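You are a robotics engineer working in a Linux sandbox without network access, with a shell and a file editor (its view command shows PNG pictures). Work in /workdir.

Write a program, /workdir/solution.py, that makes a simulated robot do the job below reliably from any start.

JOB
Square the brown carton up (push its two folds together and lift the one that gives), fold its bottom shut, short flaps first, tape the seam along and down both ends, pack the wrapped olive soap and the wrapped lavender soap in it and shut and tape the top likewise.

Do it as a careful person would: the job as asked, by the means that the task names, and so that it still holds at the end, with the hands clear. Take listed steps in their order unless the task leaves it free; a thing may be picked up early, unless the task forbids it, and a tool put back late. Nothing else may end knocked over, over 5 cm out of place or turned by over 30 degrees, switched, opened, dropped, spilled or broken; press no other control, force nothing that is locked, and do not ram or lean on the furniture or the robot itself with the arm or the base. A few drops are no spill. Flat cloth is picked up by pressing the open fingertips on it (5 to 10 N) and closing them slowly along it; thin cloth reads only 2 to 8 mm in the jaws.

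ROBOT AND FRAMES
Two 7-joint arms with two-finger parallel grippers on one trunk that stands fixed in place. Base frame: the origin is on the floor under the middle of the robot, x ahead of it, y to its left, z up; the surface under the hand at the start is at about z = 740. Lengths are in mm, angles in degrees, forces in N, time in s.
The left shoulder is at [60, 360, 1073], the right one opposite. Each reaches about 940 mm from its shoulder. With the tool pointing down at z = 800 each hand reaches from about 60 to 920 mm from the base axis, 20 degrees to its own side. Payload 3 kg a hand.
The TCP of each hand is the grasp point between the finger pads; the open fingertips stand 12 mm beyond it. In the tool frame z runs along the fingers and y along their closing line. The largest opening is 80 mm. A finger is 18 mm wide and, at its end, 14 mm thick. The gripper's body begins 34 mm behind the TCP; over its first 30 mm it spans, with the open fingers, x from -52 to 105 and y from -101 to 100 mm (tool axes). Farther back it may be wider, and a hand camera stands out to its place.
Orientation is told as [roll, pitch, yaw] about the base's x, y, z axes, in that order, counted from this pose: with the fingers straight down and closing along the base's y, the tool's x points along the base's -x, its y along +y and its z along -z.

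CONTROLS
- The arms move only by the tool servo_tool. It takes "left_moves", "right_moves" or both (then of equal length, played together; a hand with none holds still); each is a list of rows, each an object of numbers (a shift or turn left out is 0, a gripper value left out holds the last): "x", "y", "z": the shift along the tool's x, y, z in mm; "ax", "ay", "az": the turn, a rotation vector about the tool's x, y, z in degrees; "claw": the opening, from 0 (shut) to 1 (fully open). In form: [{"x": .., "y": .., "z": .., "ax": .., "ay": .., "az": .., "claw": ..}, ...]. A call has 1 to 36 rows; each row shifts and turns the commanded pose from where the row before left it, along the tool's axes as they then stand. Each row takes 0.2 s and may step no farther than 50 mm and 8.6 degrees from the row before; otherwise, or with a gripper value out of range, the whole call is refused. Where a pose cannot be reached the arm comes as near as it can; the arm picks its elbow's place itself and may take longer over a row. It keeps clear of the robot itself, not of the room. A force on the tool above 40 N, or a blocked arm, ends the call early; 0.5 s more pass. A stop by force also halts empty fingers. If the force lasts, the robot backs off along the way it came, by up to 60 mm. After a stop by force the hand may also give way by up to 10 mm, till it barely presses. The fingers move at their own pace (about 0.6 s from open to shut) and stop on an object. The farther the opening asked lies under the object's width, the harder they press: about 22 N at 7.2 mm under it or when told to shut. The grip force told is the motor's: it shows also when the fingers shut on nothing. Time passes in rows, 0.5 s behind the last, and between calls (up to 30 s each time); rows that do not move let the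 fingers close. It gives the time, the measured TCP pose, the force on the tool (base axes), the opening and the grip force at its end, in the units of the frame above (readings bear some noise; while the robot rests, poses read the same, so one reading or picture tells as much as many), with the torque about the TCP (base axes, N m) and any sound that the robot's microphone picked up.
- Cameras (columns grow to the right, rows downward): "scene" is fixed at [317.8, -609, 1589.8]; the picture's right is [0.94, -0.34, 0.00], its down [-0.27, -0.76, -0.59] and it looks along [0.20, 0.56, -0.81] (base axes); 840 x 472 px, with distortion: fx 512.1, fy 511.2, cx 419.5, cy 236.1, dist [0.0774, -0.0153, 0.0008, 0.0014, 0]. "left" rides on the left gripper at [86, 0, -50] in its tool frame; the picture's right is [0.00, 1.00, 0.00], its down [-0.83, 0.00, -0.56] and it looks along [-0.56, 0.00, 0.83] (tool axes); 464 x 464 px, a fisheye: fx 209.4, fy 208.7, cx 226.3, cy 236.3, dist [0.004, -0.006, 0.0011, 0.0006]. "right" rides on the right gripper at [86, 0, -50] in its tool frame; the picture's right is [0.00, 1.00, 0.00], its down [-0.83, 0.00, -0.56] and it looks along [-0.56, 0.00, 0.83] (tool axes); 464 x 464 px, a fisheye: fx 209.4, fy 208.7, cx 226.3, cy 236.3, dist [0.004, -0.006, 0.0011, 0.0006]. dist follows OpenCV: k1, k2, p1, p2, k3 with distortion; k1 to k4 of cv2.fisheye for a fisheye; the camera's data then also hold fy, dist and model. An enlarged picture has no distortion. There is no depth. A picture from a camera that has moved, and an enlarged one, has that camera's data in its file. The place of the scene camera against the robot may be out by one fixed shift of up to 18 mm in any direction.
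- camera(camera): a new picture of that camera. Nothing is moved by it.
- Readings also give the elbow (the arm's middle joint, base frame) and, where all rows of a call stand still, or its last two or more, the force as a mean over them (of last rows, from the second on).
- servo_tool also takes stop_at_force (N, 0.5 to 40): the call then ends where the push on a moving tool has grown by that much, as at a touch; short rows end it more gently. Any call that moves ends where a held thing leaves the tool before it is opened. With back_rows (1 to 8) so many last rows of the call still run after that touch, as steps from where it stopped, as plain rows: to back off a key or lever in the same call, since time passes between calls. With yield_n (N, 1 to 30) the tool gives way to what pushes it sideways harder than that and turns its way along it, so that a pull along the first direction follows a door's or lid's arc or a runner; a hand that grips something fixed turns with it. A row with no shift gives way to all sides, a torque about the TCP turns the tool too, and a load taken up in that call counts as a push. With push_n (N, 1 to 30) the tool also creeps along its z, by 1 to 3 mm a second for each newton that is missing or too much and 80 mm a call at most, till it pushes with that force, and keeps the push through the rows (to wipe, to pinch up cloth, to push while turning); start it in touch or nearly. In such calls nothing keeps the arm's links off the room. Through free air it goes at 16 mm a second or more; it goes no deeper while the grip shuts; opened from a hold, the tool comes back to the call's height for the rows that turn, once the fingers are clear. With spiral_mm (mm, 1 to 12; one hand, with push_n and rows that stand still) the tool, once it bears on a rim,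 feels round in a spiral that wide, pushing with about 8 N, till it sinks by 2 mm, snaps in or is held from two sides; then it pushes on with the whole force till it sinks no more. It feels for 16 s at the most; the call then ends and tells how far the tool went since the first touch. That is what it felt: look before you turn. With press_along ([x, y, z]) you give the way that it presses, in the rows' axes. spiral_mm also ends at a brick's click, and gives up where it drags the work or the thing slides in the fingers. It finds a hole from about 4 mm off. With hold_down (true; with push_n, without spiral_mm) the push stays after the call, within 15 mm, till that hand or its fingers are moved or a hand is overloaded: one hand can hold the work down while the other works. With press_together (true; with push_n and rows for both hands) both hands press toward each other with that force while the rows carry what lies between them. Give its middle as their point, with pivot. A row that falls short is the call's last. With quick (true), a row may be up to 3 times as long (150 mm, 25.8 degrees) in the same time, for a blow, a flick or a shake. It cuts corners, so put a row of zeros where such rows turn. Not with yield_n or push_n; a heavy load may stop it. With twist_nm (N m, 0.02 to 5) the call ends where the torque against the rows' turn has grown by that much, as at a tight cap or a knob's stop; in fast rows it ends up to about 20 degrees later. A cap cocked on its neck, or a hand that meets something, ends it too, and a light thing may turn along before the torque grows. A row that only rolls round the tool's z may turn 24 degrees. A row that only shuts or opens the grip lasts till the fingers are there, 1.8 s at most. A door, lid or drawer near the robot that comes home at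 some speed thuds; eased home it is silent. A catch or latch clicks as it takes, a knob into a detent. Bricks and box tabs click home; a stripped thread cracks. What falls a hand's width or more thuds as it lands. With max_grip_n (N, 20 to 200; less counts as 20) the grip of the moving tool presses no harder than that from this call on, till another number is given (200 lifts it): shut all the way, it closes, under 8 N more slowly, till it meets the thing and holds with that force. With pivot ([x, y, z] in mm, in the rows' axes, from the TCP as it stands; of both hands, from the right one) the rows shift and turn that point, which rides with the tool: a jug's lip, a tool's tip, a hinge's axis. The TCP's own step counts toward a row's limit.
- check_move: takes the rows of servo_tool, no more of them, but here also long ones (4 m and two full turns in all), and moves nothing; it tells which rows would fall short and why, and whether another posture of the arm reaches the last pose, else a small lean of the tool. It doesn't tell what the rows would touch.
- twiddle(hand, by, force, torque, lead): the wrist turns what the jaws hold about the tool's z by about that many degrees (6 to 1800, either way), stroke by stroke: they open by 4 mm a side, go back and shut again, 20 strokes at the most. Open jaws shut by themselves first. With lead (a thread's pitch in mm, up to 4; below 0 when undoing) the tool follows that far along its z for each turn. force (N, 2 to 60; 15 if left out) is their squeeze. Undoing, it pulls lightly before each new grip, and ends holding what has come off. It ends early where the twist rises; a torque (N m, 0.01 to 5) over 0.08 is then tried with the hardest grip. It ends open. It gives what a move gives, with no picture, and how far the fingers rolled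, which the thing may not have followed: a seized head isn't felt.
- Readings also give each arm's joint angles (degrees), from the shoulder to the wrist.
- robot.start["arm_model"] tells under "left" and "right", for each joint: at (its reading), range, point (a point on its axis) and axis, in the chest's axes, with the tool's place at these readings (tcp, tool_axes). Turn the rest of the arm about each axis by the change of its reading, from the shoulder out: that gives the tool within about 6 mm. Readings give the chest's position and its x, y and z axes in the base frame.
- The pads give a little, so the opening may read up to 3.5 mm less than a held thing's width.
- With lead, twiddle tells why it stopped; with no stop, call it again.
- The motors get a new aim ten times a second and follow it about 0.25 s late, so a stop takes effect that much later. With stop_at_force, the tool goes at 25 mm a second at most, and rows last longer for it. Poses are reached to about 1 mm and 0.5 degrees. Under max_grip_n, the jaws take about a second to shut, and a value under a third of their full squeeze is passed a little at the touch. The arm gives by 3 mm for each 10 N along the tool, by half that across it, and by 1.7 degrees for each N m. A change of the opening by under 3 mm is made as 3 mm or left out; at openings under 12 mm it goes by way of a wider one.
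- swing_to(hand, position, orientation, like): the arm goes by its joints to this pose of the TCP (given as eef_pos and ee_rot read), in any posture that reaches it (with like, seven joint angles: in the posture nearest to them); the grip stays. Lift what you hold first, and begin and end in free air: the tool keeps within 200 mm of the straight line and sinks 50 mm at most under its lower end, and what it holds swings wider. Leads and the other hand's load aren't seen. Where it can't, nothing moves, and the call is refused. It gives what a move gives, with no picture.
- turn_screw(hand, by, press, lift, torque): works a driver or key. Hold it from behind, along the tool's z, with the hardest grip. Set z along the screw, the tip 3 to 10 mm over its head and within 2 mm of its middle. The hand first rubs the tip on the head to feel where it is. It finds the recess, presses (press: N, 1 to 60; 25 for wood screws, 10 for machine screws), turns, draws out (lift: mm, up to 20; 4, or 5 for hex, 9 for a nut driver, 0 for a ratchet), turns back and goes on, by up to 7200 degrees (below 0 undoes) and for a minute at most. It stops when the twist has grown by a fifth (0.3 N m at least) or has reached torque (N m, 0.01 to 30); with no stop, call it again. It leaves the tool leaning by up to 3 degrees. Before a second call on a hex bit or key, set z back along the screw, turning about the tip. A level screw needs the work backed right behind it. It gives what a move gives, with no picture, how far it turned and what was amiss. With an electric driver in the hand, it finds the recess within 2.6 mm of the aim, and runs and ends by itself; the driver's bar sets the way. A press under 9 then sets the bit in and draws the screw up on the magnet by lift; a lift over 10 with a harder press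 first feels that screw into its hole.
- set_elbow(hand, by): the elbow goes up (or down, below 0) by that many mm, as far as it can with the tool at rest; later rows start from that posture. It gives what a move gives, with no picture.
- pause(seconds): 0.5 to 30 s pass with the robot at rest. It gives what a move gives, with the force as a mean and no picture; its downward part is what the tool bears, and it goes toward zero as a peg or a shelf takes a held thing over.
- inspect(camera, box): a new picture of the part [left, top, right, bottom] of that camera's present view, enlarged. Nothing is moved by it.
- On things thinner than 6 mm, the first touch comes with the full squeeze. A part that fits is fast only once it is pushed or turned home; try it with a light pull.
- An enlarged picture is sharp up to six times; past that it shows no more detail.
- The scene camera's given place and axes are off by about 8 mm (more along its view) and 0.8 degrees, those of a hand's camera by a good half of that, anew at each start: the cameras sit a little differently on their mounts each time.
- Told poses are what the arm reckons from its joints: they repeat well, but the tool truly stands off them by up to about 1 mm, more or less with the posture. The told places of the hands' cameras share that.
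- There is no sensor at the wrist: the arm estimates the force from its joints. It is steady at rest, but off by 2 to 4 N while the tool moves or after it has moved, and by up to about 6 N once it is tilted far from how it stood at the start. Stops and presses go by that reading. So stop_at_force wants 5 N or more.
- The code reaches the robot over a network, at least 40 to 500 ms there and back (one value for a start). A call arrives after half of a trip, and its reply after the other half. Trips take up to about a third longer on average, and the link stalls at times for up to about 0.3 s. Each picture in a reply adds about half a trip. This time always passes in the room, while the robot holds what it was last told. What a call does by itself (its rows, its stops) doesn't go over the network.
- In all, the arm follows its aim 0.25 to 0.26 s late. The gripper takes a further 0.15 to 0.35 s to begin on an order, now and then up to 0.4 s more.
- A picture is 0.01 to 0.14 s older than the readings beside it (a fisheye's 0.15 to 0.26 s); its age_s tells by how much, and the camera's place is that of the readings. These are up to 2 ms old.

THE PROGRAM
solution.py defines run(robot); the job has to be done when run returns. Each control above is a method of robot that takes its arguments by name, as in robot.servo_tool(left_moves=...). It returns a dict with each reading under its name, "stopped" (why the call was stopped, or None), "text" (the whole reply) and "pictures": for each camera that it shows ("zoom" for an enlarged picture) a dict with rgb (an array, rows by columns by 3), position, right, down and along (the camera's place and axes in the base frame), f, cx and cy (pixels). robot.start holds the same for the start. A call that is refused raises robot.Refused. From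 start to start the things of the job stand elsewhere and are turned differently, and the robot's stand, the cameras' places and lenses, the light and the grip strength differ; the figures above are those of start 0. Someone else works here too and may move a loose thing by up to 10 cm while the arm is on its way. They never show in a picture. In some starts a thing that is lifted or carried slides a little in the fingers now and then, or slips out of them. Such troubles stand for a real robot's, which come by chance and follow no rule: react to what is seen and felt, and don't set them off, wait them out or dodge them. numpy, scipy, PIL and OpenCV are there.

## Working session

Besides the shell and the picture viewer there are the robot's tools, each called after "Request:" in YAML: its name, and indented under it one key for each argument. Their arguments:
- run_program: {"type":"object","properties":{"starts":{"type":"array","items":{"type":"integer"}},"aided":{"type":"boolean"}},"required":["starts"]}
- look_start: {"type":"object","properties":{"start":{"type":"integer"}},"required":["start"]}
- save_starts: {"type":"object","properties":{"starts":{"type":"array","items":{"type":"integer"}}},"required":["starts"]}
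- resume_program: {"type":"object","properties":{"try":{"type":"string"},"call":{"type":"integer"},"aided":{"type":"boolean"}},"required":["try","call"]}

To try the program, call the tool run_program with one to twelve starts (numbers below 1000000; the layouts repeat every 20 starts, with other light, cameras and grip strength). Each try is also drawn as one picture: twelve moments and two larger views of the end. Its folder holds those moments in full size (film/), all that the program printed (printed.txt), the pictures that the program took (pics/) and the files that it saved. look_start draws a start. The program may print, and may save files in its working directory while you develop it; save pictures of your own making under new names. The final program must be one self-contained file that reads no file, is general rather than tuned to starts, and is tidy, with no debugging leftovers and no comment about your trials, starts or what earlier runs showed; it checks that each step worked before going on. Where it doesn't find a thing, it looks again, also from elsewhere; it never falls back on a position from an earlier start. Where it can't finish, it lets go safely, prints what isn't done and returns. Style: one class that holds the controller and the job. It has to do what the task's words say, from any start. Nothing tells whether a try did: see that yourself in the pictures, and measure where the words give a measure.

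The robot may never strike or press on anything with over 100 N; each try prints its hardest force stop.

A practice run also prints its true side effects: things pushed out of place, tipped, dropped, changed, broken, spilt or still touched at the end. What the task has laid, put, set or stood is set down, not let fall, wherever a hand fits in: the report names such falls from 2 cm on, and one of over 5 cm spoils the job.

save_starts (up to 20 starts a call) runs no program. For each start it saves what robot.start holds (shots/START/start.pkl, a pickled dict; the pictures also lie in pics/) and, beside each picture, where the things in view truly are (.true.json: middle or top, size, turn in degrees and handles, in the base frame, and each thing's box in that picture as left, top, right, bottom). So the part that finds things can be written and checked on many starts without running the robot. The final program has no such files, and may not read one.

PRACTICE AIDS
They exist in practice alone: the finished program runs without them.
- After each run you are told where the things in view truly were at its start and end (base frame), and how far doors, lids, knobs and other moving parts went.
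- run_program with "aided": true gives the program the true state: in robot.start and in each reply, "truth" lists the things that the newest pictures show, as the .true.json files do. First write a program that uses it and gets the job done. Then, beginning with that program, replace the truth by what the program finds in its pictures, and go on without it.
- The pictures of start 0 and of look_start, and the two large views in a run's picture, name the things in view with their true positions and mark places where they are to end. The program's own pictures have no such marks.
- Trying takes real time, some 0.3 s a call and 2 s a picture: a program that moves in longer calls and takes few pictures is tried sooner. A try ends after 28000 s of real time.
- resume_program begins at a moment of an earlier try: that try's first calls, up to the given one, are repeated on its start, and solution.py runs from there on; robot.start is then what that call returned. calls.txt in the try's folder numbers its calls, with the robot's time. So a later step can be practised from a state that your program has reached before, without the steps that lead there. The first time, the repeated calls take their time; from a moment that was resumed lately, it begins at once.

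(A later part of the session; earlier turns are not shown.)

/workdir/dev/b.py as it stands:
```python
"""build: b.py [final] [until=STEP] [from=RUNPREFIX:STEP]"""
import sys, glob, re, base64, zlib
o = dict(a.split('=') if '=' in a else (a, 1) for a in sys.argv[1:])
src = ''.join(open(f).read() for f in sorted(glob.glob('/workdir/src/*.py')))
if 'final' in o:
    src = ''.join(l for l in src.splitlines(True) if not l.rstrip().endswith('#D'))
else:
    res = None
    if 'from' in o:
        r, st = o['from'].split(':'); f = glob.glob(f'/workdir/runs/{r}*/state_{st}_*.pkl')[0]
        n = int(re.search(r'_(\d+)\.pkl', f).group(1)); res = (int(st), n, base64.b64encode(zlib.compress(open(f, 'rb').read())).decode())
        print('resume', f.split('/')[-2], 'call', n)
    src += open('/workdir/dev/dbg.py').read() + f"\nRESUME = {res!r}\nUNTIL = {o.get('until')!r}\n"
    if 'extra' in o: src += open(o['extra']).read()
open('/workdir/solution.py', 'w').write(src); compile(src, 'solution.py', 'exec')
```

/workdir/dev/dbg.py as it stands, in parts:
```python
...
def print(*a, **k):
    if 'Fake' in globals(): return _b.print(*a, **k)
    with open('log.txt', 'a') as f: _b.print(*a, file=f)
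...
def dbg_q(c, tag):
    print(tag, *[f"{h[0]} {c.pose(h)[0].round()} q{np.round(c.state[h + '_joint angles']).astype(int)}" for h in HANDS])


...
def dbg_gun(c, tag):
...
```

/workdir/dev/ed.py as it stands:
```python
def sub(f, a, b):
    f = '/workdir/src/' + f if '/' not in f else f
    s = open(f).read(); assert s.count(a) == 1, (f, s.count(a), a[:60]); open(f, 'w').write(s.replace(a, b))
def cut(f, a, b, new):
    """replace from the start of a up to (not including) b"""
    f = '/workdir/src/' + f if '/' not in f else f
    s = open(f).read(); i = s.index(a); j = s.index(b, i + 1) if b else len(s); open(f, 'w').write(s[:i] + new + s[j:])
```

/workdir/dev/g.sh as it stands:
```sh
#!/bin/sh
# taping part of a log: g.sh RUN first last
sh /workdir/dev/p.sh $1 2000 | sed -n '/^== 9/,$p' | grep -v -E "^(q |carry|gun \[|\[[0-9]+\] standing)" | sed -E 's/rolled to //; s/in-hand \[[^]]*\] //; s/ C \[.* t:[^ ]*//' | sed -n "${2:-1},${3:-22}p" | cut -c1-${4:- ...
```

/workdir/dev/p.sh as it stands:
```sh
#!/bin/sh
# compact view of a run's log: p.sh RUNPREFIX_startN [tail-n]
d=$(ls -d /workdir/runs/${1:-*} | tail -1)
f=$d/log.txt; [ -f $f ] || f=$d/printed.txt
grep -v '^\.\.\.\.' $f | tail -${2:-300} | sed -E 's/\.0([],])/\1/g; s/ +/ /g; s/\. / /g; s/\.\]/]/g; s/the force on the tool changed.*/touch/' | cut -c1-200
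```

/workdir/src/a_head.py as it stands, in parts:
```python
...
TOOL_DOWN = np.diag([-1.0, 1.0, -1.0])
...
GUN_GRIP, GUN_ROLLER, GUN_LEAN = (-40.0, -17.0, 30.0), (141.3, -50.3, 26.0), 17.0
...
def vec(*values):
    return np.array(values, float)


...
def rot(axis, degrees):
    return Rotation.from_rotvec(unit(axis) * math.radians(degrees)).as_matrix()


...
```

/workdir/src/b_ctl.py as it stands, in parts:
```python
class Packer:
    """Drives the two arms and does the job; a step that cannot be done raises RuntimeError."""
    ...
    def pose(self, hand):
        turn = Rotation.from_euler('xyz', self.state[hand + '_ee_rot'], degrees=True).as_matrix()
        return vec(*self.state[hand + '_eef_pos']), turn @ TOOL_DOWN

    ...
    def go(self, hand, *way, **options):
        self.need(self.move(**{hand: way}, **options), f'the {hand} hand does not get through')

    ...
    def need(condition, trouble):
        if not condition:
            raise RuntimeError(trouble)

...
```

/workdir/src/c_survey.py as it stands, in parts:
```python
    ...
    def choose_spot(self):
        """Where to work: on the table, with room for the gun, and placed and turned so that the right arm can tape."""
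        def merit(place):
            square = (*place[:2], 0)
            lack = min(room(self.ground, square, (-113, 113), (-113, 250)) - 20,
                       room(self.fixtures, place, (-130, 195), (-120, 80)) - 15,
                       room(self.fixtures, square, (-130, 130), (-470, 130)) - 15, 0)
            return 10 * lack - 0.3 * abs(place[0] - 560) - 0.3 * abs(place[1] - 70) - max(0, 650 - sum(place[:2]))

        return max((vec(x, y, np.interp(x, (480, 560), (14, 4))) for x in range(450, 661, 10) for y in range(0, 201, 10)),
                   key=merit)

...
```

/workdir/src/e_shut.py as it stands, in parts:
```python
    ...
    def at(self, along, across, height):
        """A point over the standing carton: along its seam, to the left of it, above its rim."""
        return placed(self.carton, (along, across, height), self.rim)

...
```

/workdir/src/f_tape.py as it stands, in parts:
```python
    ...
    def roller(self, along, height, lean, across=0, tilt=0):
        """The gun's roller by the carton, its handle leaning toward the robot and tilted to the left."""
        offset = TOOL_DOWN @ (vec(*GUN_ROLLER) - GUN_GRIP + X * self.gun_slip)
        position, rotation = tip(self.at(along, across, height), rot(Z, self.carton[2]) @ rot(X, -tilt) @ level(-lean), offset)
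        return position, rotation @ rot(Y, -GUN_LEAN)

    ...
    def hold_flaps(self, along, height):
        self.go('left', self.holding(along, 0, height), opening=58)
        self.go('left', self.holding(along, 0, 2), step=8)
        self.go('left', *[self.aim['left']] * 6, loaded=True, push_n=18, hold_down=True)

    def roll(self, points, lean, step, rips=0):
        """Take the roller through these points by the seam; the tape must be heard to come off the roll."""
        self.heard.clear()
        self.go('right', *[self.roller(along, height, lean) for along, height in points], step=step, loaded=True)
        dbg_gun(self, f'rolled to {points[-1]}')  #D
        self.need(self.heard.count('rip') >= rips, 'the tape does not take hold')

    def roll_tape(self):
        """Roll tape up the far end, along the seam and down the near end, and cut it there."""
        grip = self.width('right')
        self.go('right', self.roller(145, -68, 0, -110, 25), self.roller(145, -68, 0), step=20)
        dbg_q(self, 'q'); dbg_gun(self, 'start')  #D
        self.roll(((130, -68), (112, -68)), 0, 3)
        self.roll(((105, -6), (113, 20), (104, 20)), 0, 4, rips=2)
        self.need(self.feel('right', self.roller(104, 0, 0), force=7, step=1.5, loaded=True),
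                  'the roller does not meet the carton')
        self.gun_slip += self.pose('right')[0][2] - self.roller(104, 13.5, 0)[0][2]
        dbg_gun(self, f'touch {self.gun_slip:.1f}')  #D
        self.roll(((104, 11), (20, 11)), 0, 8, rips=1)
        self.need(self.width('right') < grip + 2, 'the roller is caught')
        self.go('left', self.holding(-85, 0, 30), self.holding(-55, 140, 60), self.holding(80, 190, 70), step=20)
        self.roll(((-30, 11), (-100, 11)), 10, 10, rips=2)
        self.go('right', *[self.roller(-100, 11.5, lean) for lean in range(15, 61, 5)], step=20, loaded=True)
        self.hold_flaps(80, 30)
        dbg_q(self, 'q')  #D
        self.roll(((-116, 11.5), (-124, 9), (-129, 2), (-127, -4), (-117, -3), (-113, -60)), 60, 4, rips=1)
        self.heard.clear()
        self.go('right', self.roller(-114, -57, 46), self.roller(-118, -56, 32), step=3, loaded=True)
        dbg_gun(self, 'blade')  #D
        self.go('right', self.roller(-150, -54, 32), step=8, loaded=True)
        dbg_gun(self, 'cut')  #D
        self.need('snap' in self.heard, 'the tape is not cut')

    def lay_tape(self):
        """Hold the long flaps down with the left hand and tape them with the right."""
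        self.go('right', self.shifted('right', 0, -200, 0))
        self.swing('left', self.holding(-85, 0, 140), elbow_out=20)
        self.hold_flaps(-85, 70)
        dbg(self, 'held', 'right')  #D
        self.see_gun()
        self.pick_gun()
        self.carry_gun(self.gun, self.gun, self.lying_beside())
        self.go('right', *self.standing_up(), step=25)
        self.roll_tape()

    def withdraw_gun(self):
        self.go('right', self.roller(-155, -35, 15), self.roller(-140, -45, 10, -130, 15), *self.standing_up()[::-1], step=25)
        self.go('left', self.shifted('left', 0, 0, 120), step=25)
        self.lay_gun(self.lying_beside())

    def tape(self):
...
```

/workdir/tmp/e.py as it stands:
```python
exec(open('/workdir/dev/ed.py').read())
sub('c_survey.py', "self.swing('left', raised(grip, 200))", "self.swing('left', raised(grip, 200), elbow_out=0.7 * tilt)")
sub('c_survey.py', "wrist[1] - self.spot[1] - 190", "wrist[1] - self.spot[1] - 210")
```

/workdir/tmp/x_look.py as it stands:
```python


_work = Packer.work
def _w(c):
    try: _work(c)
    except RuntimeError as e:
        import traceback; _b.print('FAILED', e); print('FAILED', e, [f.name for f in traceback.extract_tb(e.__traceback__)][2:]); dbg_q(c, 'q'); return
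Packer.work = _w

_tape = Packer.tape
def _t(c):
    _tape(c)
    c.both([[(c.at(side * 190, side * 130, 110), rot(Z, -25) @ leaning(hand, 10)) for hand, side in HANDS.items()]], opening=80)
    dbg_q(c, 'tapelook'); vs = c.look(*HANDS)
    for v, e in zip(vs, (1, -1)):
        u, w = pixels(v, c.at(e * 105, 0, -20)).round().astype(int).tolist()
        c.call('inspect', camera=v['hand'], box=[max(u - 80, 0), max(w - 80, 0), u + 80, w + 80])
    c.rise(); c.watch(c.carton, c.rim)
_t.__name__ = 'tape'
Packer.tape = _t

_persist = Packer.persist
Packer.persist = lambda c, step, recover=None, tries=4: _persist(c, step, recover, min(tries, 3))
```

Request:
resume_program:
  try: "051_start6"
  call: 174
  aided: true

```text
start 6: the program ran to its end; ended at 325 s after 21 calls; force stops 0; side effects: parcel back bottom is still touched; parcel front bottom is still touched; parcel gun is still touched; picture: runs/054_start6/film.png
truly, at the start (base frame, mm): brown carton middle [649.0, -23.0, 742.0], turned -90.0 degrees; wrapped olive soap middle [513.0, 224.0, 760.0], turned -121.0 degrees; brown carton inside top [604.0, -23.0, 818.0], turned -90.0 degrees; wrapped lavender soap middle [751.0, 186.0, 760.0], turned 110.0 degrees; brown carton back wall middle [649.0, -173.0, 751.0], turned to 178.0 degrees (shut 90.0, open 0.0); brown carton back top flap middle [738.0, -173.0, 751.0], turned to 0.0 degrees (shut 90.0, open 0.0); brown carton right wall middle [649.0, -209.0, 744.0], turned to 2.0 degrees (shut 90.0, open 0.0); brown carton right top flap middle [734.0, -208.0, 744.0], turned to -0.0 degrees (shut 90.0, open 0.0); brown carton back bottom flap middle [560.0, -173.0, 751.0], turned to 0.0 degrees (shut 90.0, open 0.0);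 brown carton right bottom flap middle [564.0, -209.0, 744.0], turned to -0.0 degrees (shut 90.0, open 0.0); brown carton front top flap middle [738.0, -23.0, 742.0], turned to 0.0 degrees (shut 90.0, open 0.0); brown carton left wall middle [649.0, 12.0, 748.0], turned to 2.0 degrees (shut 90.0, open 0.0); brown carton left top flap middle [734.0, 12.0, 748.0], turned to 0.0 degrees (shut 90.0, open 0.0); brown carton front bottom flap middle [560.0, -24.0, 742.0], turned to 0.0 degrees (shut 90.0, open 0.0); brown carton left bottom flap middle [564.0, 12.0, 748.0], turned to 0.0 degrees (shut 90.0, open 0.0); red tape gun middle [689.0, -486.0, 769.0], turned 10.0 degrees
truly, at the end (base frame, mm): brown carton middle [555.0, -6.0, 866.0], turned 6.0 degrees; wrapped olive soap middle [514.0, 410.0, 760.0], turned 0.0 degrees; brown carton inside top [546.0, 70.0, 911.0], turned 6.0 degrees; wrapped lavender soap middle [679.0, 339.0, 760.0], turned -180.0 degrees; brown carton right bottom flap middle [623.0, 80.0, 913.0], turned to 90.0 degrees (shut 90.0, open 0.0); red tape gun middle [328.0, 44.0, 994.0], turned 5.0 degrees; brown carton right wall middle [661.0, 83.0, 866.0], turned to 87.4 degrees (shut 90.0, open 0.0); brown carton back bottom flap middle [549.0, 110.0, 917.0], turned to 90.3 degrees (shut 90.0, open 0.0); brown carton front bottom flap middle [551.0, 32.0, 917.0], turned to 90.3 degrees (shut 90.0, open 0.0); brown carton back wall middle [545.0, 148.0, 866.0], turned to 92.6 degrees (shut 90.0, open 0.0); brown carton right top flap middle [661.0, 83.0, 781.0], turned to 0.0 degrees (shut 90.0, open 0.0); brown carton left bottom flap middle [477.0, 61.0, 913.0], turned to 90.0 degrees (shut 90.0, open 0.0); brown carton front top flap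 middle [554.0, -4.0, 778.0], turned to 2.5 degrees (shut 90.0, open 0.0); brown carton left wall middle [438.0, 59.0, 866.0], turned to 87.4 degrees (shut 90.0, open 0.0); brown carton left top flap middle [438.0, 59.0, 782.0], turned to -0.0 degrees (shut 90.0, open 0.0)
truly, parts that move: brown carton back wall turns from 90 (shut) to 0 (open) degrees: 178 at the start, 92.6 to 178 on the way, 92.6 at the end; brown carton back top flap turns from 90 (shut) to 0 (open) degrees: 0 at the start, -1.2 to 0 on the way, -1.2 at the end; brown carton right wall turns from 90 (shut) to 0 (open) degrees: 2 at the start, 2 to 87.4 on the way, 87.4 at the end; brown carton right top flap turns from 90 (shut) to 0 (open) degrees: -0 at the start, -0 to -0 on the way, 0 at the end; brown carton back bottom flap turns from 90 (shut) to 0 (open) degrees: 0 at the start, 0 to 90.3 on the way, 90.3 at the end; brown carton right bottom flap turns from 90 (shut) to 0 (open) degrees: -0 at the start, -0 to 90 on the way, 90 at the end; brown carton front top flap turns from 90 (shut) to 0 (open) degrees: 0 at the start, 0 to 2.5 on the way, 2.5 at the end; brown carton left wall turns from 90 (shut) to 0 (open) degrees: 2 at the start, 2 to 87.4 on the way, 87.4 at the end
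```

```bash
cd /workdir; sh dev/p.sh 054_start6
```

```text
[149] rolled to (-127, -4) true [-125.3 3.8 -4 ] in-hand [-0 1.5 2.3] turn 0.6 pitch 0.9 FR [ 0 -4 -7] FL [-2 0 17] w 22.0 
[151] rolled to (-116, -58) true [-124.7 -4.4 -75 ] in-hand [ 4.1 -13.1 -4.4] turn -4.3 pitch -1.2 FR [-2 -1 -8] FL [-0 1 18] w 23.6 rr
[153] lean 66 true [-124.7 -3.9 -70.9] in-hand [ 5.1 -16.4 -4.3] turn -5.2 pitch -1.3 FR [ 2 -2 -9] FL [-1 0 18] w 23.9 
[155] lean 57 true [-124.8 -4.5 -65.5] in-hand [ 5.5 -17 -4.8] turn -5.5 pitch -1.3 FR [-2 -2 -9] FL [-1 0 18] w 23.9 
[157] lean 54 true [-124.2 -4 -65.2] in-hand [ 5.1 -18.6 -4.6] turn -6.1 pitch -1.2 FR [-3 -2 -7] FL [-1 0 18] w 23.9 
[159] lean 51 true [-125 -3.2 -64.1] in-hand [ 5.9 -19.4 -4.3] turn -6.1 pitch -1.1 FR [-1 -1 -9] FL [-1 0 19] w 23.9 
 >> 160 heard: snap
[161] lean 48 true [-125.4 -4.8 -62.3] in-hand [ 6 -19.2 -5.7] turn -6.3 pitch -1.5 FR [-2 -2 -9] FL [-1 -0 18] w 23.9 s
[163] cut true [-164.5 -4.1 -61.4] in-hand [ 5.8 -18.6 -5.8] turn -5.9 pitch -1.7 FR [ 3 -1 -8] FL [-1 0 18] w 23.9 s
```

```bash
cd /workdir; python3 - <<'E'
exec(open('/workdir/dev/ed.py').read())
cut('f_tape.py', "        self.go('right', *[self.roller(-100, 11.5, lean) for lean in range(15, 61, 5)]", "    def lay_tape(self)", '''        self.go('right', *[self.roller(-100, 11.5, lean) for lean in range(16, 77, 5)], step=20, loaded=True)
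        self.hold_flaps(80, 30)
        dbg_q(self, 'q')  #D
        self.roll(((-116, 11.5), (-124, 9), (-129, 2), (-127, -4), (-119, -3), (-116, -58)), 76, 4.5, rips=1)
        self.cut_tape()

    def cut_tape(self):
        """Raise the handle, the roller bearing on the near end, till the blade meets the tape."""
        self.heard.clear()
        self.go('right', self.roller(-113, -54, 66), self.roller(-110, -50, 57), step=5, loaded=True)
        for lean in range(52, 35, -4):
            self.go('right', self.roller(-108, -49, lean), step=4, loaded=True)
            dbg_gun(self, f'blade {lean}')  #D
            if 'snap' in self.heard:
                break
        self.go('right', self.roller(-155, -49, lean), step=8, loaded=True)
        self.need('snap' in self.heard, 'the tape is not cut')

''')
sub('c_survey.py', "(-470, 130)) - 15, 0)", "(-505, 130)) - 15, 0)")
sub('c_survey.py', "abs(place[1] - 70)", "abs(place[1] - 110)")
sub('c_survey.py', "(480, 560), (14, 4))", "(480, 560), (12, 7))")
sub('f_tape.py', "self.go('right', self.roller(-155, -35, 15),", "self.go('right', self.roller(-165, -35, 20),")
E
cat > tmp/x_step.py <<'E'
_call = Packer.call
def _c(c, control, **a):
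    if getattr(c, 'stepping', 0) and control == 'servo_tool' and set(a) == {'right_moves'}:
        for row in a['right_moves']:
            n = len(c.heard); r = _call(c, control, right_moves=[row])
            p, R = c.pose('right'); R = R @ rot(Y, GUN_LEAN); at = rot(Z, -c.carton[2]) @ (p + R @ TOOL_DOWN @ (vec(*GUN_ROLLER) - GUN_GRIP) - c.at(0, 0, 0))
            if c.heard[n:]: print('      sound', at[[0, 2]].round(), round(c.state['clock'], 1), c.heard[n:])
            if r['stopped']: break
        return r
    return _call(c, control, **a)
Packer.call = _c
_roll = Packer.roll_tape
def _r(c):
    c.stepping = c.rim < 900
    try: _roll(c)
    finally: c.stepping = 0
Packer.roll_tape = _r
E
cat tmp/x_look.py tmp/x_step.py > tmp/x.py; python3 dev/b.py extra=tmp/x.py
```

```text
(no output)
```

Request:
run_program:
  starts: [6,14,9,11]
  aided: true

```text
start 6: the program ran to its end; ended at 348 s after 196 calls; force stops 0; side effects: none; picture: runs/055_start6/film.png
truly, at the start (base frame, mm): brown carton middle [649.0, -23.0, 742.0], turned -90.0 degrees; wrapped olive soap middle [513.0, 224.0, 760.0], turned -121.0 degrees; brown carton inside top [604.0, -23.0, 818.0], turned -90.0 degrees; wrapped lavender soap middle [751.0, 186.0, 760.0], turned 110.0 degrees; brown carton back wall middle [649.0, -173.0, 751.0], turned to 178.0 degrees (shut 90.0, open 0.0); brown carton back top flap middle [738.0, -173.0, 751.0], turned to 0.0 degrees (shut 90.0, open 0.0); brown carton right wall middle [649.0, -209.0, 744.0], turned to 2.0 degrees (shut 90.0, open 0.0); brown carton right top flap middle [734.0, -208.0, 744.0], turned to -0.0 degrees (shut 90.0, open 0.0); brown carton back bottom flap middle [560.0, -173.0, 751.0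], turned to 0.0 degrees (shut 90.0, open 0.0); brown carton right bottom flap middle [564.0, -209.0, 744.0], turned to -0.0 degrees (shut 90.0, open 0.0); brown carton front top flap middle [738.0, -23.0, 742.0], turned to 0.0 degrees (shut 90.0, open 0.0); brown carton left wall middle [649.0, 12.0, 748.0], turned to 2.0 degrees (shut 90.0, open 0.0); brown carton left top flap middle [734.0, 12.0, 748.0], turned to 0.0 degrees (shut 90.0, open 0.0); brown carton front bottom flap middle [560.0, -24.0, 742.0], turned to 0.0 degrees (shut 90.0, open 0.0); brown carton left bottom flap middle [564.0, 12.0, 748.0], turned to 0.0 degrees (shut 90.0, open 0.0); red tape gun middle [689.0, -486.0, 769.0], turned 10.0 degrees
truly, at the end (base frame, mm): brown carton middle [564.0, 31.0, 866.0], turned 10.0 degrees; wrapped olive soap middle [515.0, 450.0, 760.0], turned 0.0 degrees; brown carton inside top [551.0, 107.0, 911.0], turned 10.0 degrees; wrapped lavender soap middle [678.0, 360.0, 760.0], turned 180.0 degrees; brown carton front bottom flap middle [558.0, 69.0, 917.0], turned to 90.3 degrees (shut 90.0, open 0.0); brown carton back bottom flap middle [549.0, 146.0, 917.0], turned to 90.3 degrees (shut 90.0, open 0.0); brown carton left bottom flap middle [481.0, 94.0, 913.0], turned to 90.0 degrees (shut 90.0, open 0.0); brown carton right bottom flap middle [626.0, 121.0, 913.0], turned to 90.0 degrees (shut 90.0, open 0.0); brown carton back wall middle [543.0, 184.0, 866.0], turned to 91.7 degrees (shut 90.0, open 0.0); brown carton left wall middle [443.0, 89.0, 866.0], turned to 88.3 degrees (shut 90.0, open 0.0); brown carton right wall middle [664.0, 126.0, 866.0], turned to 88.3 degrees (shut 90.0, open 0.0); brown carton back top flap middle [543.0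, 184.0, 778.0], turned to -0.2 degrees (shut 90.0, open 0.0); brown carton front top flap middle [564.0, 32.0, 778.0], turned to 1.7 degrees (shut 90.0, open 0.0); brown carton left top flap middle [443.0, 89.0, 782.0], turned to 0.0 degrees (shut 90.0, open 0.0); brown carton right top flap middle [664.0, 126.0, 782.0], turned to -0.0 degrees (shut 90.0, open 0.0)
truly, parts that move: brown carton back wall turns from 90 (shut) to 0 (open) degrees: 178 at the start, 45 to 178 on the way, 91.7 at the end; brown carton back top flap turns from 90 (shut) to 0 (open) degrees: 0 at the start, -0.2 to 1 on the way, -0.2 at the end; brown carton right wall turns from 90 (shut) to 0 (open) degrees: 2 at the start, 2 to 135 on the way, 88.3 at the end; brown carton right top flap turns from 90 (shut) to 0 (open) degrees: -0 at the start, -0 to -0 on the way, -0 at the end; brown carton back bottom flap turns from 90 (shut) to 0 (open) degrees: 0 at the start, -81.9 to 90.3 on the way, 90.3 at the end; brown carton right bottom flap turns from 90 (shut) to 0 (open) degrees: -0 at the start, -0 to 169.2 on the way, 90 at the end; brown carton front top flap turns from 90 (shut) to 0 (open) degrees: 0 at the start, 0 to 1.7 on the way, 1.7 at the end; brown carton left wall turns from 90 (shut) to 0 (open) degrees: 2 at the start, 2 to 135 on the way, 88.3 at the end
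FAILED the tape does not hold the flaps

start 14: the program ran to its end; ended at 747 s after 511 calls; force stops 1, the hardest at 40 N; side effects: none; picture: runs/055_start14/film.png
truly, at the start (base frame, mm): brown carton middle [490.0, -112.0, 742.0], turned -99.0 degrees; wrapped olive soap middle [356.0, 185.0, 760.0], turned 167.0 degrees; brown carton inside top [446.0, -105.0, 818.0], turned -99.0 degrees; wrapped lavender soap middle [477.0, 143.0, 760.0], turned -80.0 degrees; leaflet middle [746.0, -70.0, 873.0], turned -100.0 degrees; brown carton back top flap middle [554.0, -274.0, 751.0], turned to 0.0 degrees (shut 90.0, open 0.0); brown carton right top flap middle [544.0, -308.0, 744.0], turned to -0.0 degrees (shut 90.0, open 0.0); brown carton front top flap middle [578.0, -126.0, 742.0], turned to 0.0 degrees (shut 90.0, open 0.0); brown carton left top flap middle [579.0, -91.0, 748.0], turned to 0.0 degrees (shut 90.0, open 0.0); brown carton back wall middle [466.0, -260.0, 751.0], turned to 178.0 degrees (shut 90.0, open 0.0); brown carton right wall middle [460.0, -295.0, 744.0], turned to 2.0 degrees (shut 90.0, open 0.0); brown carton left wall middle [495.0, -78.0, 748.0], turned to 2.0 degrees (shut 90.0, open 0.0); brown carton left bottom flap middle [412.0, -64.0, 748.0], turned to 0.0 degrees (shut 90.0, open 0.0); brown carton back bottom flap middle [378.0, -246.0, 751.0], turned to 0.0 degrees (shut 90.0, open 0.0); brown carton right bottom flap middle [377.0, -281.0, 744.0], turned to -0.0 degrees (shut 90.0, open 0.0); brown carton front bottom flap middle [402.0, -98.0, 742.0], turned to 0.0 degrees (shut 90.0, open 0.0)
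truly, at the end (base frame, mm): brown carton middle [488.0, 128.0, 792.0], turned -158.0 degrees; brown carton front top flap middle [474.0, 163.0, 843.0], turned to 90.3 degrees (shut 90.0, open 0.0); brown carton back top flap middle [440.0, 233.0, 843.0], turned to 90.3 degrees (shut 90.0, open 0.0); brown carton right top flap middle [388.0, 172.0, 839.0], turned to 90.0 degrees (shut 90.0, open 0.0); brown carton left top flap middle [526.0, 225.0, 839.0], turned to 90.0 degrees (shut 90.0, open 0.0); brown carton back wall middle [426.0, 269.0, 792.0], turned to 92.1 degrees (shut 90.0, open 0.0); brown carton right wall middle [353.0, 157.0, 792.0], turned to 87.9 degrees (shut 90.0, open 0.0); brown carton left wall middle [561.0, 240.0, 792.0], turned to 87.9 degrees (shut 90.0, open 0.0); leaflet middle [746.0, -70.0, 873.0], turned -100.0 degrees
truly, parts that move: brown carton back top flap turns from 90 (shut) to 0 (open) degrees: 0 at the start, -82.8 to 90.3 on the way, 90.3 at the end; brown carton right top flap turns from 90 (shut) to 0 (open) degrees: -0 at the start, -0 to 166.8 on the way, 90 at the end; brown carton front top flap turns from 90 (shut) to 0 (open) degrees: 0 at the start, -80.7 to 90.3 on the way, 90.3 at the end; brown carton left top flap turns from 90 (shut) to 0 (open) degrees: 0 at the start, 0 to 168.3 on the way, 90 at the end; brown carton back wall turns from 90 (shut) to 0 (open) degrees: 178 at the start, 45 to 178 on the way, 92.1 at the end; brown carton right wall turns from 90 (shut) to 0 (open) degrees: 2 at the start, 2 to 135 on the way, 87.9 at the end; brown carton left wall turns from 90 (shut) to 0 (open) degrees: 2 at the start, 2 to 135 on the way, 87.9 at the end; brown carton left bottom flap turns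 from 90 (shut) to 0 (open) degrees: 0 at the start, 0 to 167.2 on the way, 89.7 at the end

start 9: the program ran to its end; ended at 778 s after 517 calls; force stops 1, the hardest at 40 N; side effects: none; picture: runs/055_start9/film.png
truly, at the start (base frame, mm): wrapped olive soap middle [302.0, 89.0, 760.0], turned 90.0 degrees; brown carton inside top [526.0, 21.0, 818.0], turned -118.0 degrees; wrapped lavender soap middle [476.0, 214.0, 760.0], turned 121.0 degrees; brown carton back wall middle [495.0, -133.0, 751.0], turned to 178.0 degrees (shut 90.0, open 0.0); brown carton back top flap middle [574.0, -174.0, 751.0], turned to 0.0 degrees (shut 90.0, open 0.0); brown carton right wall middle [479.0, -164.0, 744.0], turned to 2.0 degrees (shut 90.0, open 0.0); brown carton right top flap middle [554.0, -203.0, 744.0], turned to -0.0 degrees (shut 90.0, open 0.0); brown carton back bottom flap middle [417.0, -91.0, 751.0], turned to 0.0 degrees (shut 90.0, open 0.0); brown carton front top flap middle [644.0, -42.0, 742.0], turned to 0.0 degrees (shut 90.0, open 0.0); brown carton right bottom flap middle [404.0, -124.0, 744.0], turned to -0.0 degrees (shut 90.0, open 0.0); brown carton left wall middle [582.0, 31.0, 748.0], turned to 2.0 degrees (shut 90.0, open 0.0); brown carton left top flap middle [657.0, -9.0, 748.0], turned to 0.0 degrees (shut 90.0, open 0.0); brown carton front bottom flap middle [487.0, 41.0, 742.0], turned to 0.0 degrees (shut 90.0, open 0.0); brown carton left bottom flap middle [506.0, 71.0, 748.0], turned to 0.0 degrees (shut 90.0, open 0.0); leaflet middle [833.0, -186.0, 873.0], turned -101.0 degrees
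truly, at the end (base frame, mm): brown carton middle [575.0, 26.0, 792.0], turned -167.0 degrees; brown carton back top flap middle [543.0, 138.0, 843.0], turned to 90.3 degrees (shut 90.0, open 0.0); brown carton front top flap middle [567.0, 64.0, 843.0], turned to 90.3 degrees (shut 90.0, open 0.0); brown carton left top flap middle [627.0, 115.0, 839.0], turned to 90.0 degrees (shut 90.0, open 0.0); brown carton right top flap middle [483.0, 86.0, 839.0], turned to 90.0 degrees (shut 90.0, open 0.0); brown carton back wall middle [535.0, 175.0, 792.0], turned to 92.6 degrees (shut 90.0, open 0.0); brown carton left wall middle [664.0, 125.0, 792.0], turned to 87.4 degrees (shut 90.0, open 0.0); brown carton right wall middle [446.0, 76.0, 792.0], turned to 87.4 degrees (shut 90.0, open 0.0); brown carton front bottom flap middle [567.0, 64.0, 742.0], turned to 90.0 degrees (shut 90.0, open 0.0); leaflet middle [833.0, -186.0, 873.0], turned -101.0 degrees
truly, parts that move: brown carton back wall turns from 90 (shut) to 0 (open) degrees: 178 at the start, 45.1 to 178 on the way, 92.6 at the end; brown carton back top flap turns from 90 (shut) to 0 (open) degrees: 0 at the start, -81.6 to 90.3 on the way, 90.3 at the end; brown carton right wall turns from 90 (shut) to 0 (open) degrees: 2 at the start, 2 to 134.9 on the way, 87.4 at the end; brown carton right top flap turns from 90 (shut) to 0 (open) degrees: -0 at the start, -0 to 165.7 on the way, 90 at the end; brown carton back bottom flap turns from 90 (shut) to 0 (open) degrees: 0 at the start, -83.4 to 90.3 on the way, 90 at the end; brown carton front top flap turns from 90 (shut) to 0 (open) degrees: 0 at the start, -80.5 to 90.3 on the way, 90.3 at the end; brown carton right bottom flap turns from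 90 (shut) to 0 (open) degrees: -0 at the start, -0 to 168.8 on the way, 89.7 at the end; brown carton left wall turns from 90 (shut) to 0 (open) degrees: 2 at the start, 2 to 134.9 on the way, 87.4 at the end

start 11: the program ran to its end; ended at 740 s after 506 calls; force stops 0; side effects: none; picture: runs/055_start11/film.png
truly, at the start (base frame, mm): brown carton middle [703.0, -47.0, 742.0], turned -85.0 degrees; wrapped olive soap middle [524.0, 220.0, 760.0], turned 8.0 degrees; brown carton inside top [659.0, -51.0, 818.0], turned -85.0 degrees; wrapped lavender soap middle [729.0, 239.0, 760.0], turned 95.0 degrees; brown carton back bottom flap middle [627.0, -204.0, 751.0], turned to 0.0 degrees (shut 90.0, open 0.0); brown carton right bottom flap middle [633.0, -238.0, 744.0], turned to -0.0 degrees (shut 90.0, open 0.0); brown carton back wall middle [715.0, -196.0, 751.0], turned to 178.0 degrees (shut 90.0, open 0.0); brown carton right wall middle [718.0, -232.0, 744.0], turned to 2.0 degrees (shut 90.0, open 0.0); brown carton front bottom flap middle [615.0, -54.0, 742.0], turned to 0.0 degrees (shut 90.0, open 0.0); brown carton left bottom flap middle [616.0, -19.0, 748.0], turned to 0.0 degrees (shut 90.0, open 0.0); brown carton back top flap middle [804.0, -189.0, 751.0], turned to 0.0 degrees (shut 90.0, open 0.0); brown carton right top flap middle [803.0, -225.0, 744.0], turned to -0.0 degrees (shut 90.0, open 0.0); brown carton left wall middle [700.0, -12.0, 748.0], turned to 2.0 degrees (shut 90.0, open 0.0); brown carton front top flap middle [792.0, -40.0, 742.0], turned to 0.0 degrees (shut 90.0, open 0.0); brown carton left top flap middle [785.0, -5.0, 748.0], turned to 0.0 degrees (shut 90.0, open 0.0);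 red tape gun middle [689.0, -486.0, 769.0], turned 10.0 degrees
truly, at the end (base frame, mm): brown carton middle [579.0, 14.0, 792.0], turned -169.0 degrees; brown carton back top flap middle [551.0, 126.0, 843.0], turned to 90.3 degrees (shut 90.0, open 0.0); brown carton front top flap middle [571.0, 52.0, 843.0], turned to 90.3 degrees (shut 90.0, open 0.0); brown carton left top flap middle [634.0, 102.0, 839.0], turned to 90.0 degrees (shut 90.0, open 0.0); brown carton right top flap middle [489.0, 76.0, 839.0], turned to 90.0 degrees (shut 90.0, open 0.0); brown carton back wall middle [543.0, 164.0, 792.0], turned to 92.2 degrees (shut 90.0, open 0.0); brown carton left wall middle [671.0, 111.0, 792.0], turned to 87.8 degrees (shut 90.0, open 0.0); brown carton right wall middle [451.0, 67.0, 792.0], turned to 87.8 degrees (shut 90.0, open 0.0); brown carton front bottom flap middle [571.0, 52.0, 742.0], turned to 90.0 degrees (shut 90.0, open 0.0)
truly, parts that move: brown carton back bottom flap turns from 90 (shut) to 0 (open) degrees: 0 at the start, -81.7 to 90.3 on the way, 90 at the end; brown carton right bottom flap turns from 90 (shut) to 0 (open) degrees: -0 at the start, -0 to 168.8 on the way, 89.8 at the end; brown carton back wall turns from 90 (shut) to 0 (open) degrees: 178 at the start, 45 to 178 on the way, 92.2 at the end; brown carton right wall turns from 90 (shut) to 0 (open) degrees: 2 at the start, 2 to 135 on the way, 87.8 at the end; brown carton front bottom flap turns from 90 (shut) to 0 (open) degrees: 0 at the start, -82 to 90.3 on the way, 90 at the end; brown carton left bottom flap turns from 90 (shut) to 0 (open) degrees: 0 at the start, 0 to 164.5 on the way, 89.7 at the end; brown carton back top flap turns from 90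 (shut) to 0 (open) degrees: 0 at the start, -82.6 to 90.3 on the way, 90.3 at the end; brown carton right top flap turns from 90 (shut) to 0 (open) degrees: -0 at the start, -0 to 166.4 on the way, 90 at the end
```

```bash
cd /workdir; sh dev/g.sh 055_start6 12 22 150; echo; sh dev/p.sh 055_start14 2000 | sed -n '/^== 9/,$p' | grep -v -E "^(q |carry|gun \[)" | sed -E 's/rolled to //; s/in-hand \[[^]]*\] //; s/ C \[.* t:[^ ]*//' | cut -c1-150;  python3 dev/z.py 055_start14 055_start9 055_start11
```

```text
[178] blade 52 true [-123.8 -4.6 -63 ] turn -5.4 pitch -1.5 FR [ -2 -2 -10] FL [-1 -1 18] w 23.9 
 >> 179 heard: snap
[180] blade 48 true [-124.1 -5.5 -62.1] turn -5.6 pitch -1.8 FR [-1 0 -8] FL [-1 -1 18] w 23.9 s
FAILED the tape does not hold the flaps ['_t', 'tape', 'need']

== 9 fold_long_flaps call 143
[148|253s] held FL [-2 -1 18] FR [ 0 -0 1]
grip 42.7
[159] start true [145.3 -1 -66.4] turn 0.3 pitch -0.3 FR [-2 1 -3] FL [ 0 -0 19] w 21.8 
[161] (112, -68) true [125.3 -1.4 -68 ] turn 1.3 pitch -0.1 FR [ 6 4 -2] FL [-0 -1 18] w 22.1 
[163] (104, 20) true [105.7 -2.9 19.4] turn 0.7 pitch -1.1 FR [-0 0 -2] FL [-1 -4 18] w 21.8 rr
 STOP 164 stopped in row 9 (right hand): touch
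[165] touch -0.4 true [103.7 -2 13.8] turn 0.3 pitch -1.0 FR [-1 1 2] FL [-1 -3 18] w 21.8 rr
[167] (20, 11) true [23.3 -2.5 13.1] turn 0.6 pitch -0.8 FR [-1 2 8] FL [-1 -3 18] w 21.8 rr
[170] (-100, 11) true [-93.2 -0.8 13.5] turn 0.9 pitch -0.4 FR [ 2 1 10] FL [-2 -1 -1] w 21.8 rrr
[176] (-116, -58) true [-121.5 -1.4 -68.8] turn -0.5 pitch -1.4 FR [-12 -3 1] FL [ 4 0 18] w 22.1 rr
[179] blade 52 true [-121.3 -0.8 -62.7] turn -2.9 pitch -1.2 FR [-9 -0 -3] FL [ 4 -0 18] w 22.7 
[181] blade 48 true [-121.4 -0.9 -62.2] turn -3.2 pitch -1.2 FR [-7 -1 -4] FL [ 4 0 18] w 22.7 
 >> 182 heard: snap
[183] blade 44 true [-123.6 -1.4 -59.9] turn -3.2 pitch -1.4 FR [-8 -1 1] FL [ 4 0 18] w 22.7 s
[199] standing [449.9 195.7 22.5 85.4 3.6] 0.91 err [0.4 0.7 1.5] W88 b:90,90,90,90 t:0,0,1,1
tapelook l [ 575 390 1027] q[ -2 0 -4 124 10 61 -126] r [ 324 3 1027] q[ 39 -19 14 148 10 41 -19]
== 10 tape call 211
[215|379s] pinched FL [-7 10 2] FR [ 4 -12 3]
[216|386s] turned FL [-4 10 1] FR [ 3 -12 3]
[218|392s] down FL [-4 13 6] FR [ 5 -8 10]
[226] standing [456.4 198.6 23.1 -0 -0.9] 0.94 err [0.9 1.1 1.1] W88 b:90,90,90,90 t:0,0,1,0
== 11 turn_over call 226
[229|411s] spread FL [ 1 -3 8] FR [-2 0 7]
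[235] standing [456 198.4 23.2 -40 -0.2] 0.91 err [1 0.4 1.2] W88 b:90,90,90,90 t:0,0,-39,-40
olive [544.1 447.9 -0.5 40 ] [543 449 180]
park olive [544.1 447.9 -0.5 40 ] [544.1 447.9 -0.5]
 STOP 248 stopped in row 26 (left hand): touch
[248|445s] set 744.3 51.8 FL [-1 0 -0] FR [ 1 1 -1]
inside [457.5 197.4 -66.7 40 ] {'name': 'wrapped olive soap', 'centre': [456, 198, 764], 'size': [120, 52, 40], 'yaw': 114, 'tilt': 0, 'foot_top_z': [
[259] standing [455.9 198.2 23 -39.8 -0.3] 0.85 err [0.9 0.2 1 ] W88 b:90,90,90,90 t:0,0,-39,-40
lavender [682.4 449.2 -1 40 ] [681 449 -1]
park lavender [682.4 449.2 -1 40 ] [682.4 449.2 -1 ]
 STOP 272 stopped in row 16 (left hand): touch
[272|483s] set 783.7 51.8 FL [-1 0 -3] FR [1 1 1]
inside [456.6 199 -67.3 40 ] {'name': 'wrapped lavender soap', 'centre': [455, 200, 804], 'size': [120, 52, 40], 'yaw': -67, 'tilt': 0, 'foot_top_z': 
[283] standing [455.7 198.5 22.9 -40.1 -0.5] 0.8 err [0.7 0.5 0.9] W88 b:90,90,90,90 t:0,0,-39,-40
== 12 pack call 283
[285|506s] stroked FL [-2 -2 6] FR [ 1 -1 2]
[287|507s] creased FL [-6 -4 1] FR [ 6 2 -1]
[294] standing [456.4 198.2 23.1 -39.8 -0.1] 0.8 err [1.4 0.2 1.1] W88 b:90,90,90,90 t:88,87,-39,-40
== 13 fold_short_flaps call 294
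 STOP 296 stopped in row 27 (left hand): the force on the tool passed its limit at 40 N (the readings are from after the stop); the commanded pose is 
[297|527s] long FL [-4 0 24] FR [-0 -5 13]
[304] standing [456 198.1 22.9 47.3 -0.5] 0.95 err [1 0.1 0.9] W88 b:90,90,90,90 t:88,88,47,48
== 14 fold_long_flaps call 304
[309|547s] held FL [ 0 -0 17] FR [ 0 -0 -1]
grip 43.1
[336] start true [145.6 -1.8 -65.6] turn 0.5 pitch -0.9 FR [-2 1 -1] FL [-1 1 18] w 21.8 s
 sound [123 -68] 591.3 ['rip']
[349] (112, -68) true [126.2 -0.4 -66.4] turn 1.7 pitch -0.4 FR [ 5 3 -1] FL [-2 0 18] w 22.1 r
 sound [120 -64] 593.6 ['rip']
 >> 354 heard: snap, rip
 sound [118 -49] 596.6 ['snap', 'rip']
 sound [117 -37] 598.9 ['rip']
 sound [115 -18] 602.7 ['rip']
 sound [111 3] 606.5 ['rip']
[376] (104, 20) true [105 0.6 20.3] turn 0.6 pitch -0.2 FR [ 0 1 -4] FL [-2 0 18] w 21.8 rsrrrr
 STOP 377 stopped in row 9 (right hand): touch
[378] touch -0.9 true [103.9 1.2 13.7] turn 0.3 pitch 0.0 FR [ 1 0 -0] FL [-2 0 19] w 21.8 rsrrrr
 sound [90 13] 617.4 ['rip']
 sound [67 13] 619.6 ['rip']
 sound [52 13] 621.1 ['rip']
 sound [37 13] 622.7 ['rip']
[391] (20, 11) true [24.2 0.5 12.8] turn 0.8 pitch -0.2 FR [1 2 8] FL [-1 -0 18] w 21.8 rrrr
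 sound [14 12] 629.2 ['rip']
 sound [-2 13] 631.5 ['rip']
 sound [-23 12] 634.5 ['rip']
 sound [-44 12] 636.8 ['rip']
 sound [-62 12] 638.3 ['rip']
 sound [-80 12] 639.8 ['rip']
 sound [-98 13] 641.3 ['rip']
[410] (-100, 11) true [-95.4 -0.1 13.6] turn 0.6 pitch -0.3 FR [-2 0 7] FL [ 0 -2 -1] w 21.8 rrrrrrr
 sound [-126 -10] 666.1 ['rip']
 sound [-124 -19] 668.4 ['rip']
 sound [-123 -41] 672.2 ['rip']
 >> 447 heard: snap, rip
 sound [-122 -49] 673.7 ['snap', 'rip']
 sound [-122 -62] 676.0 ['rip']
[452] (-116, -58) true [-123.4 3.8 -69.1] turn -1.2 pitch 0.0 FR [-13 -2 1] FL [ 1 1 18] w 22.4 rrrsrr
 sound [-114 -56] 692.2 ['rip']
[473] blade 52 true [-123.9 -0.4 -62.9] turn -4.1 pitch -0.6 FR [-9 -2 -2] FL [ 2 2 18] w 23.0 r
 >> 477 heard: snap
 sound [-114 -55] 695.3 ['snap']
[478] blade 48 true [-123.4 0.8 -61.7] turn -3.9 pitch -0.3 FR [-7 -2 -3] FL [ 1 2 18] w 23.0 rs
[499] standing [458 199.3 23.3 82 -0.3] 0.97 err [1 0.8 1.3] W88 b:90,nan,90,90 t:90,90,90,90
tapelook l [582 393 955] q[ -4 7 -2 127 12 52 -129] r [335 4 953] q[ 30 -9 24 151 12 28 -22]
== 15 tape call 511
```

View /workdir/tmp/a.jpg

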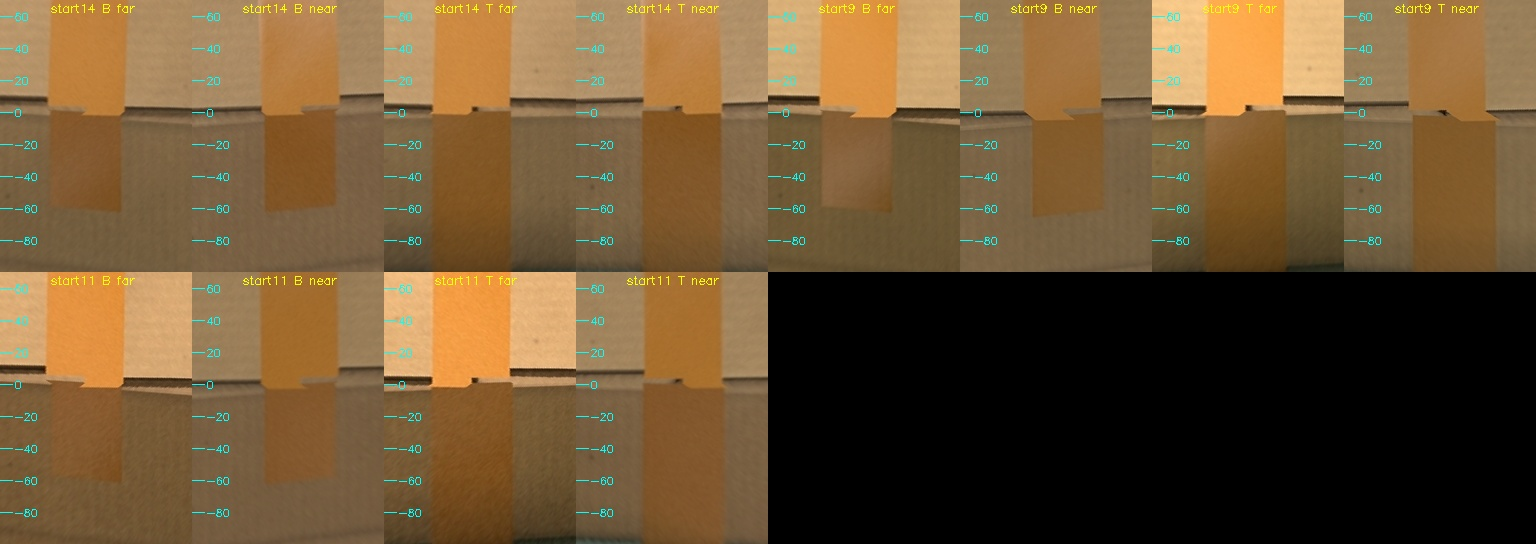

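```bash
cd /workdir; cat > tmp/mv.py <<'E'
import re, glob, numpy as np
num = lambda s: np.array([float(x) for x in re.findall(r'-?\d+\.?\d*', s)])
for d in sorted(glob.glob('runs/04[4-9]*') + glob.glob('runs/05*')):
    try: L = open(d + '/log.txt').read().split('\n')
    except: continue
    last = {}; out = []
    for i, ln in enumerate(L):
        m = re.match(r'(olive|lavender|gun|flat) \[([^\]]*)\]', ln)
        if m:
            p = num(m[2])[:2]
            if m[1] in last and np.linalg.norm(p - last[m[1]]) > 18: out.append(f'{m[1]}@{i}:{(p - last[m[1]]).round()}')
            last[m[1]] = p
        m = re.match(r'park (\w+) \[[^\]]*\] \[([^\]]*)\]', ln)
        if m: last[m[1]] = num(m[2])[:2]
        m = re.match(r'route \[[^\]]*\] \[([^\]]*)\]', ln)
        if m: last['flat'] = num(m[1])[:2]
        m = re.match(r'\[\d+\] standing \[([^\]]*)\]', ln)
        if m:
            p = num(m[1])[:2]
            if 'st' in last and np.linalg.norm(p - last['st']) > 36: out.append(f'standing@{i}:{(p - last["st"]).round()}')
            last['st'] = p
    print(d[5:], [l for l in L if l.startswith('==')][-1:][0][3:5] if any(l.startswith('==') for l in L) else '', *out)
E
python3 tmp/mv.py | cut -c1-170
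```

```text
045_start1 
046_start1 9 
046_start10 9  standing@77:[-563.  -28.]
046_start12 9 
046_start19 9 
046_start3 9 
046_start8 9 
047_start0 11
047_start10 14
047_start13 11 gun@60:[-16. -20.]
047_start2 11
047_start4 2 
047_start5 11 lavender@17:[  34. -234.]
048_start0 9 
048_start13 9 
048_start19 9  olive@16:[ -42. -368.]
048_start4 9  olive@17:[ 46. -58.]
048_start6 9  lavender@12:[  9. -43.]
048_start7 9  lavender@12:[ 139. -246.]
049_start10 
049_start12 
049_start13 
049_start6 
049_start7 
050_start13 9  gun@77:[19.  0.] gun@80:[-19.  -2.] gun@129:[-21.  -3.] gun@152:[26.  4.] gun@155:[-26.  -4.]
050_start14 9 
050_start17 10 standing@145:[108.  23.]
050_start6 9 
050_start9 9 
051_start14 9 
051_start6 9 
051_start9 9  olive@12:[-106. -281.]
052_start6 
053_start6 
054_start6 
055_start11 15
055_start14 15
055_start6 9 
055_start9 15 olive@12:[-105. -342.]
```

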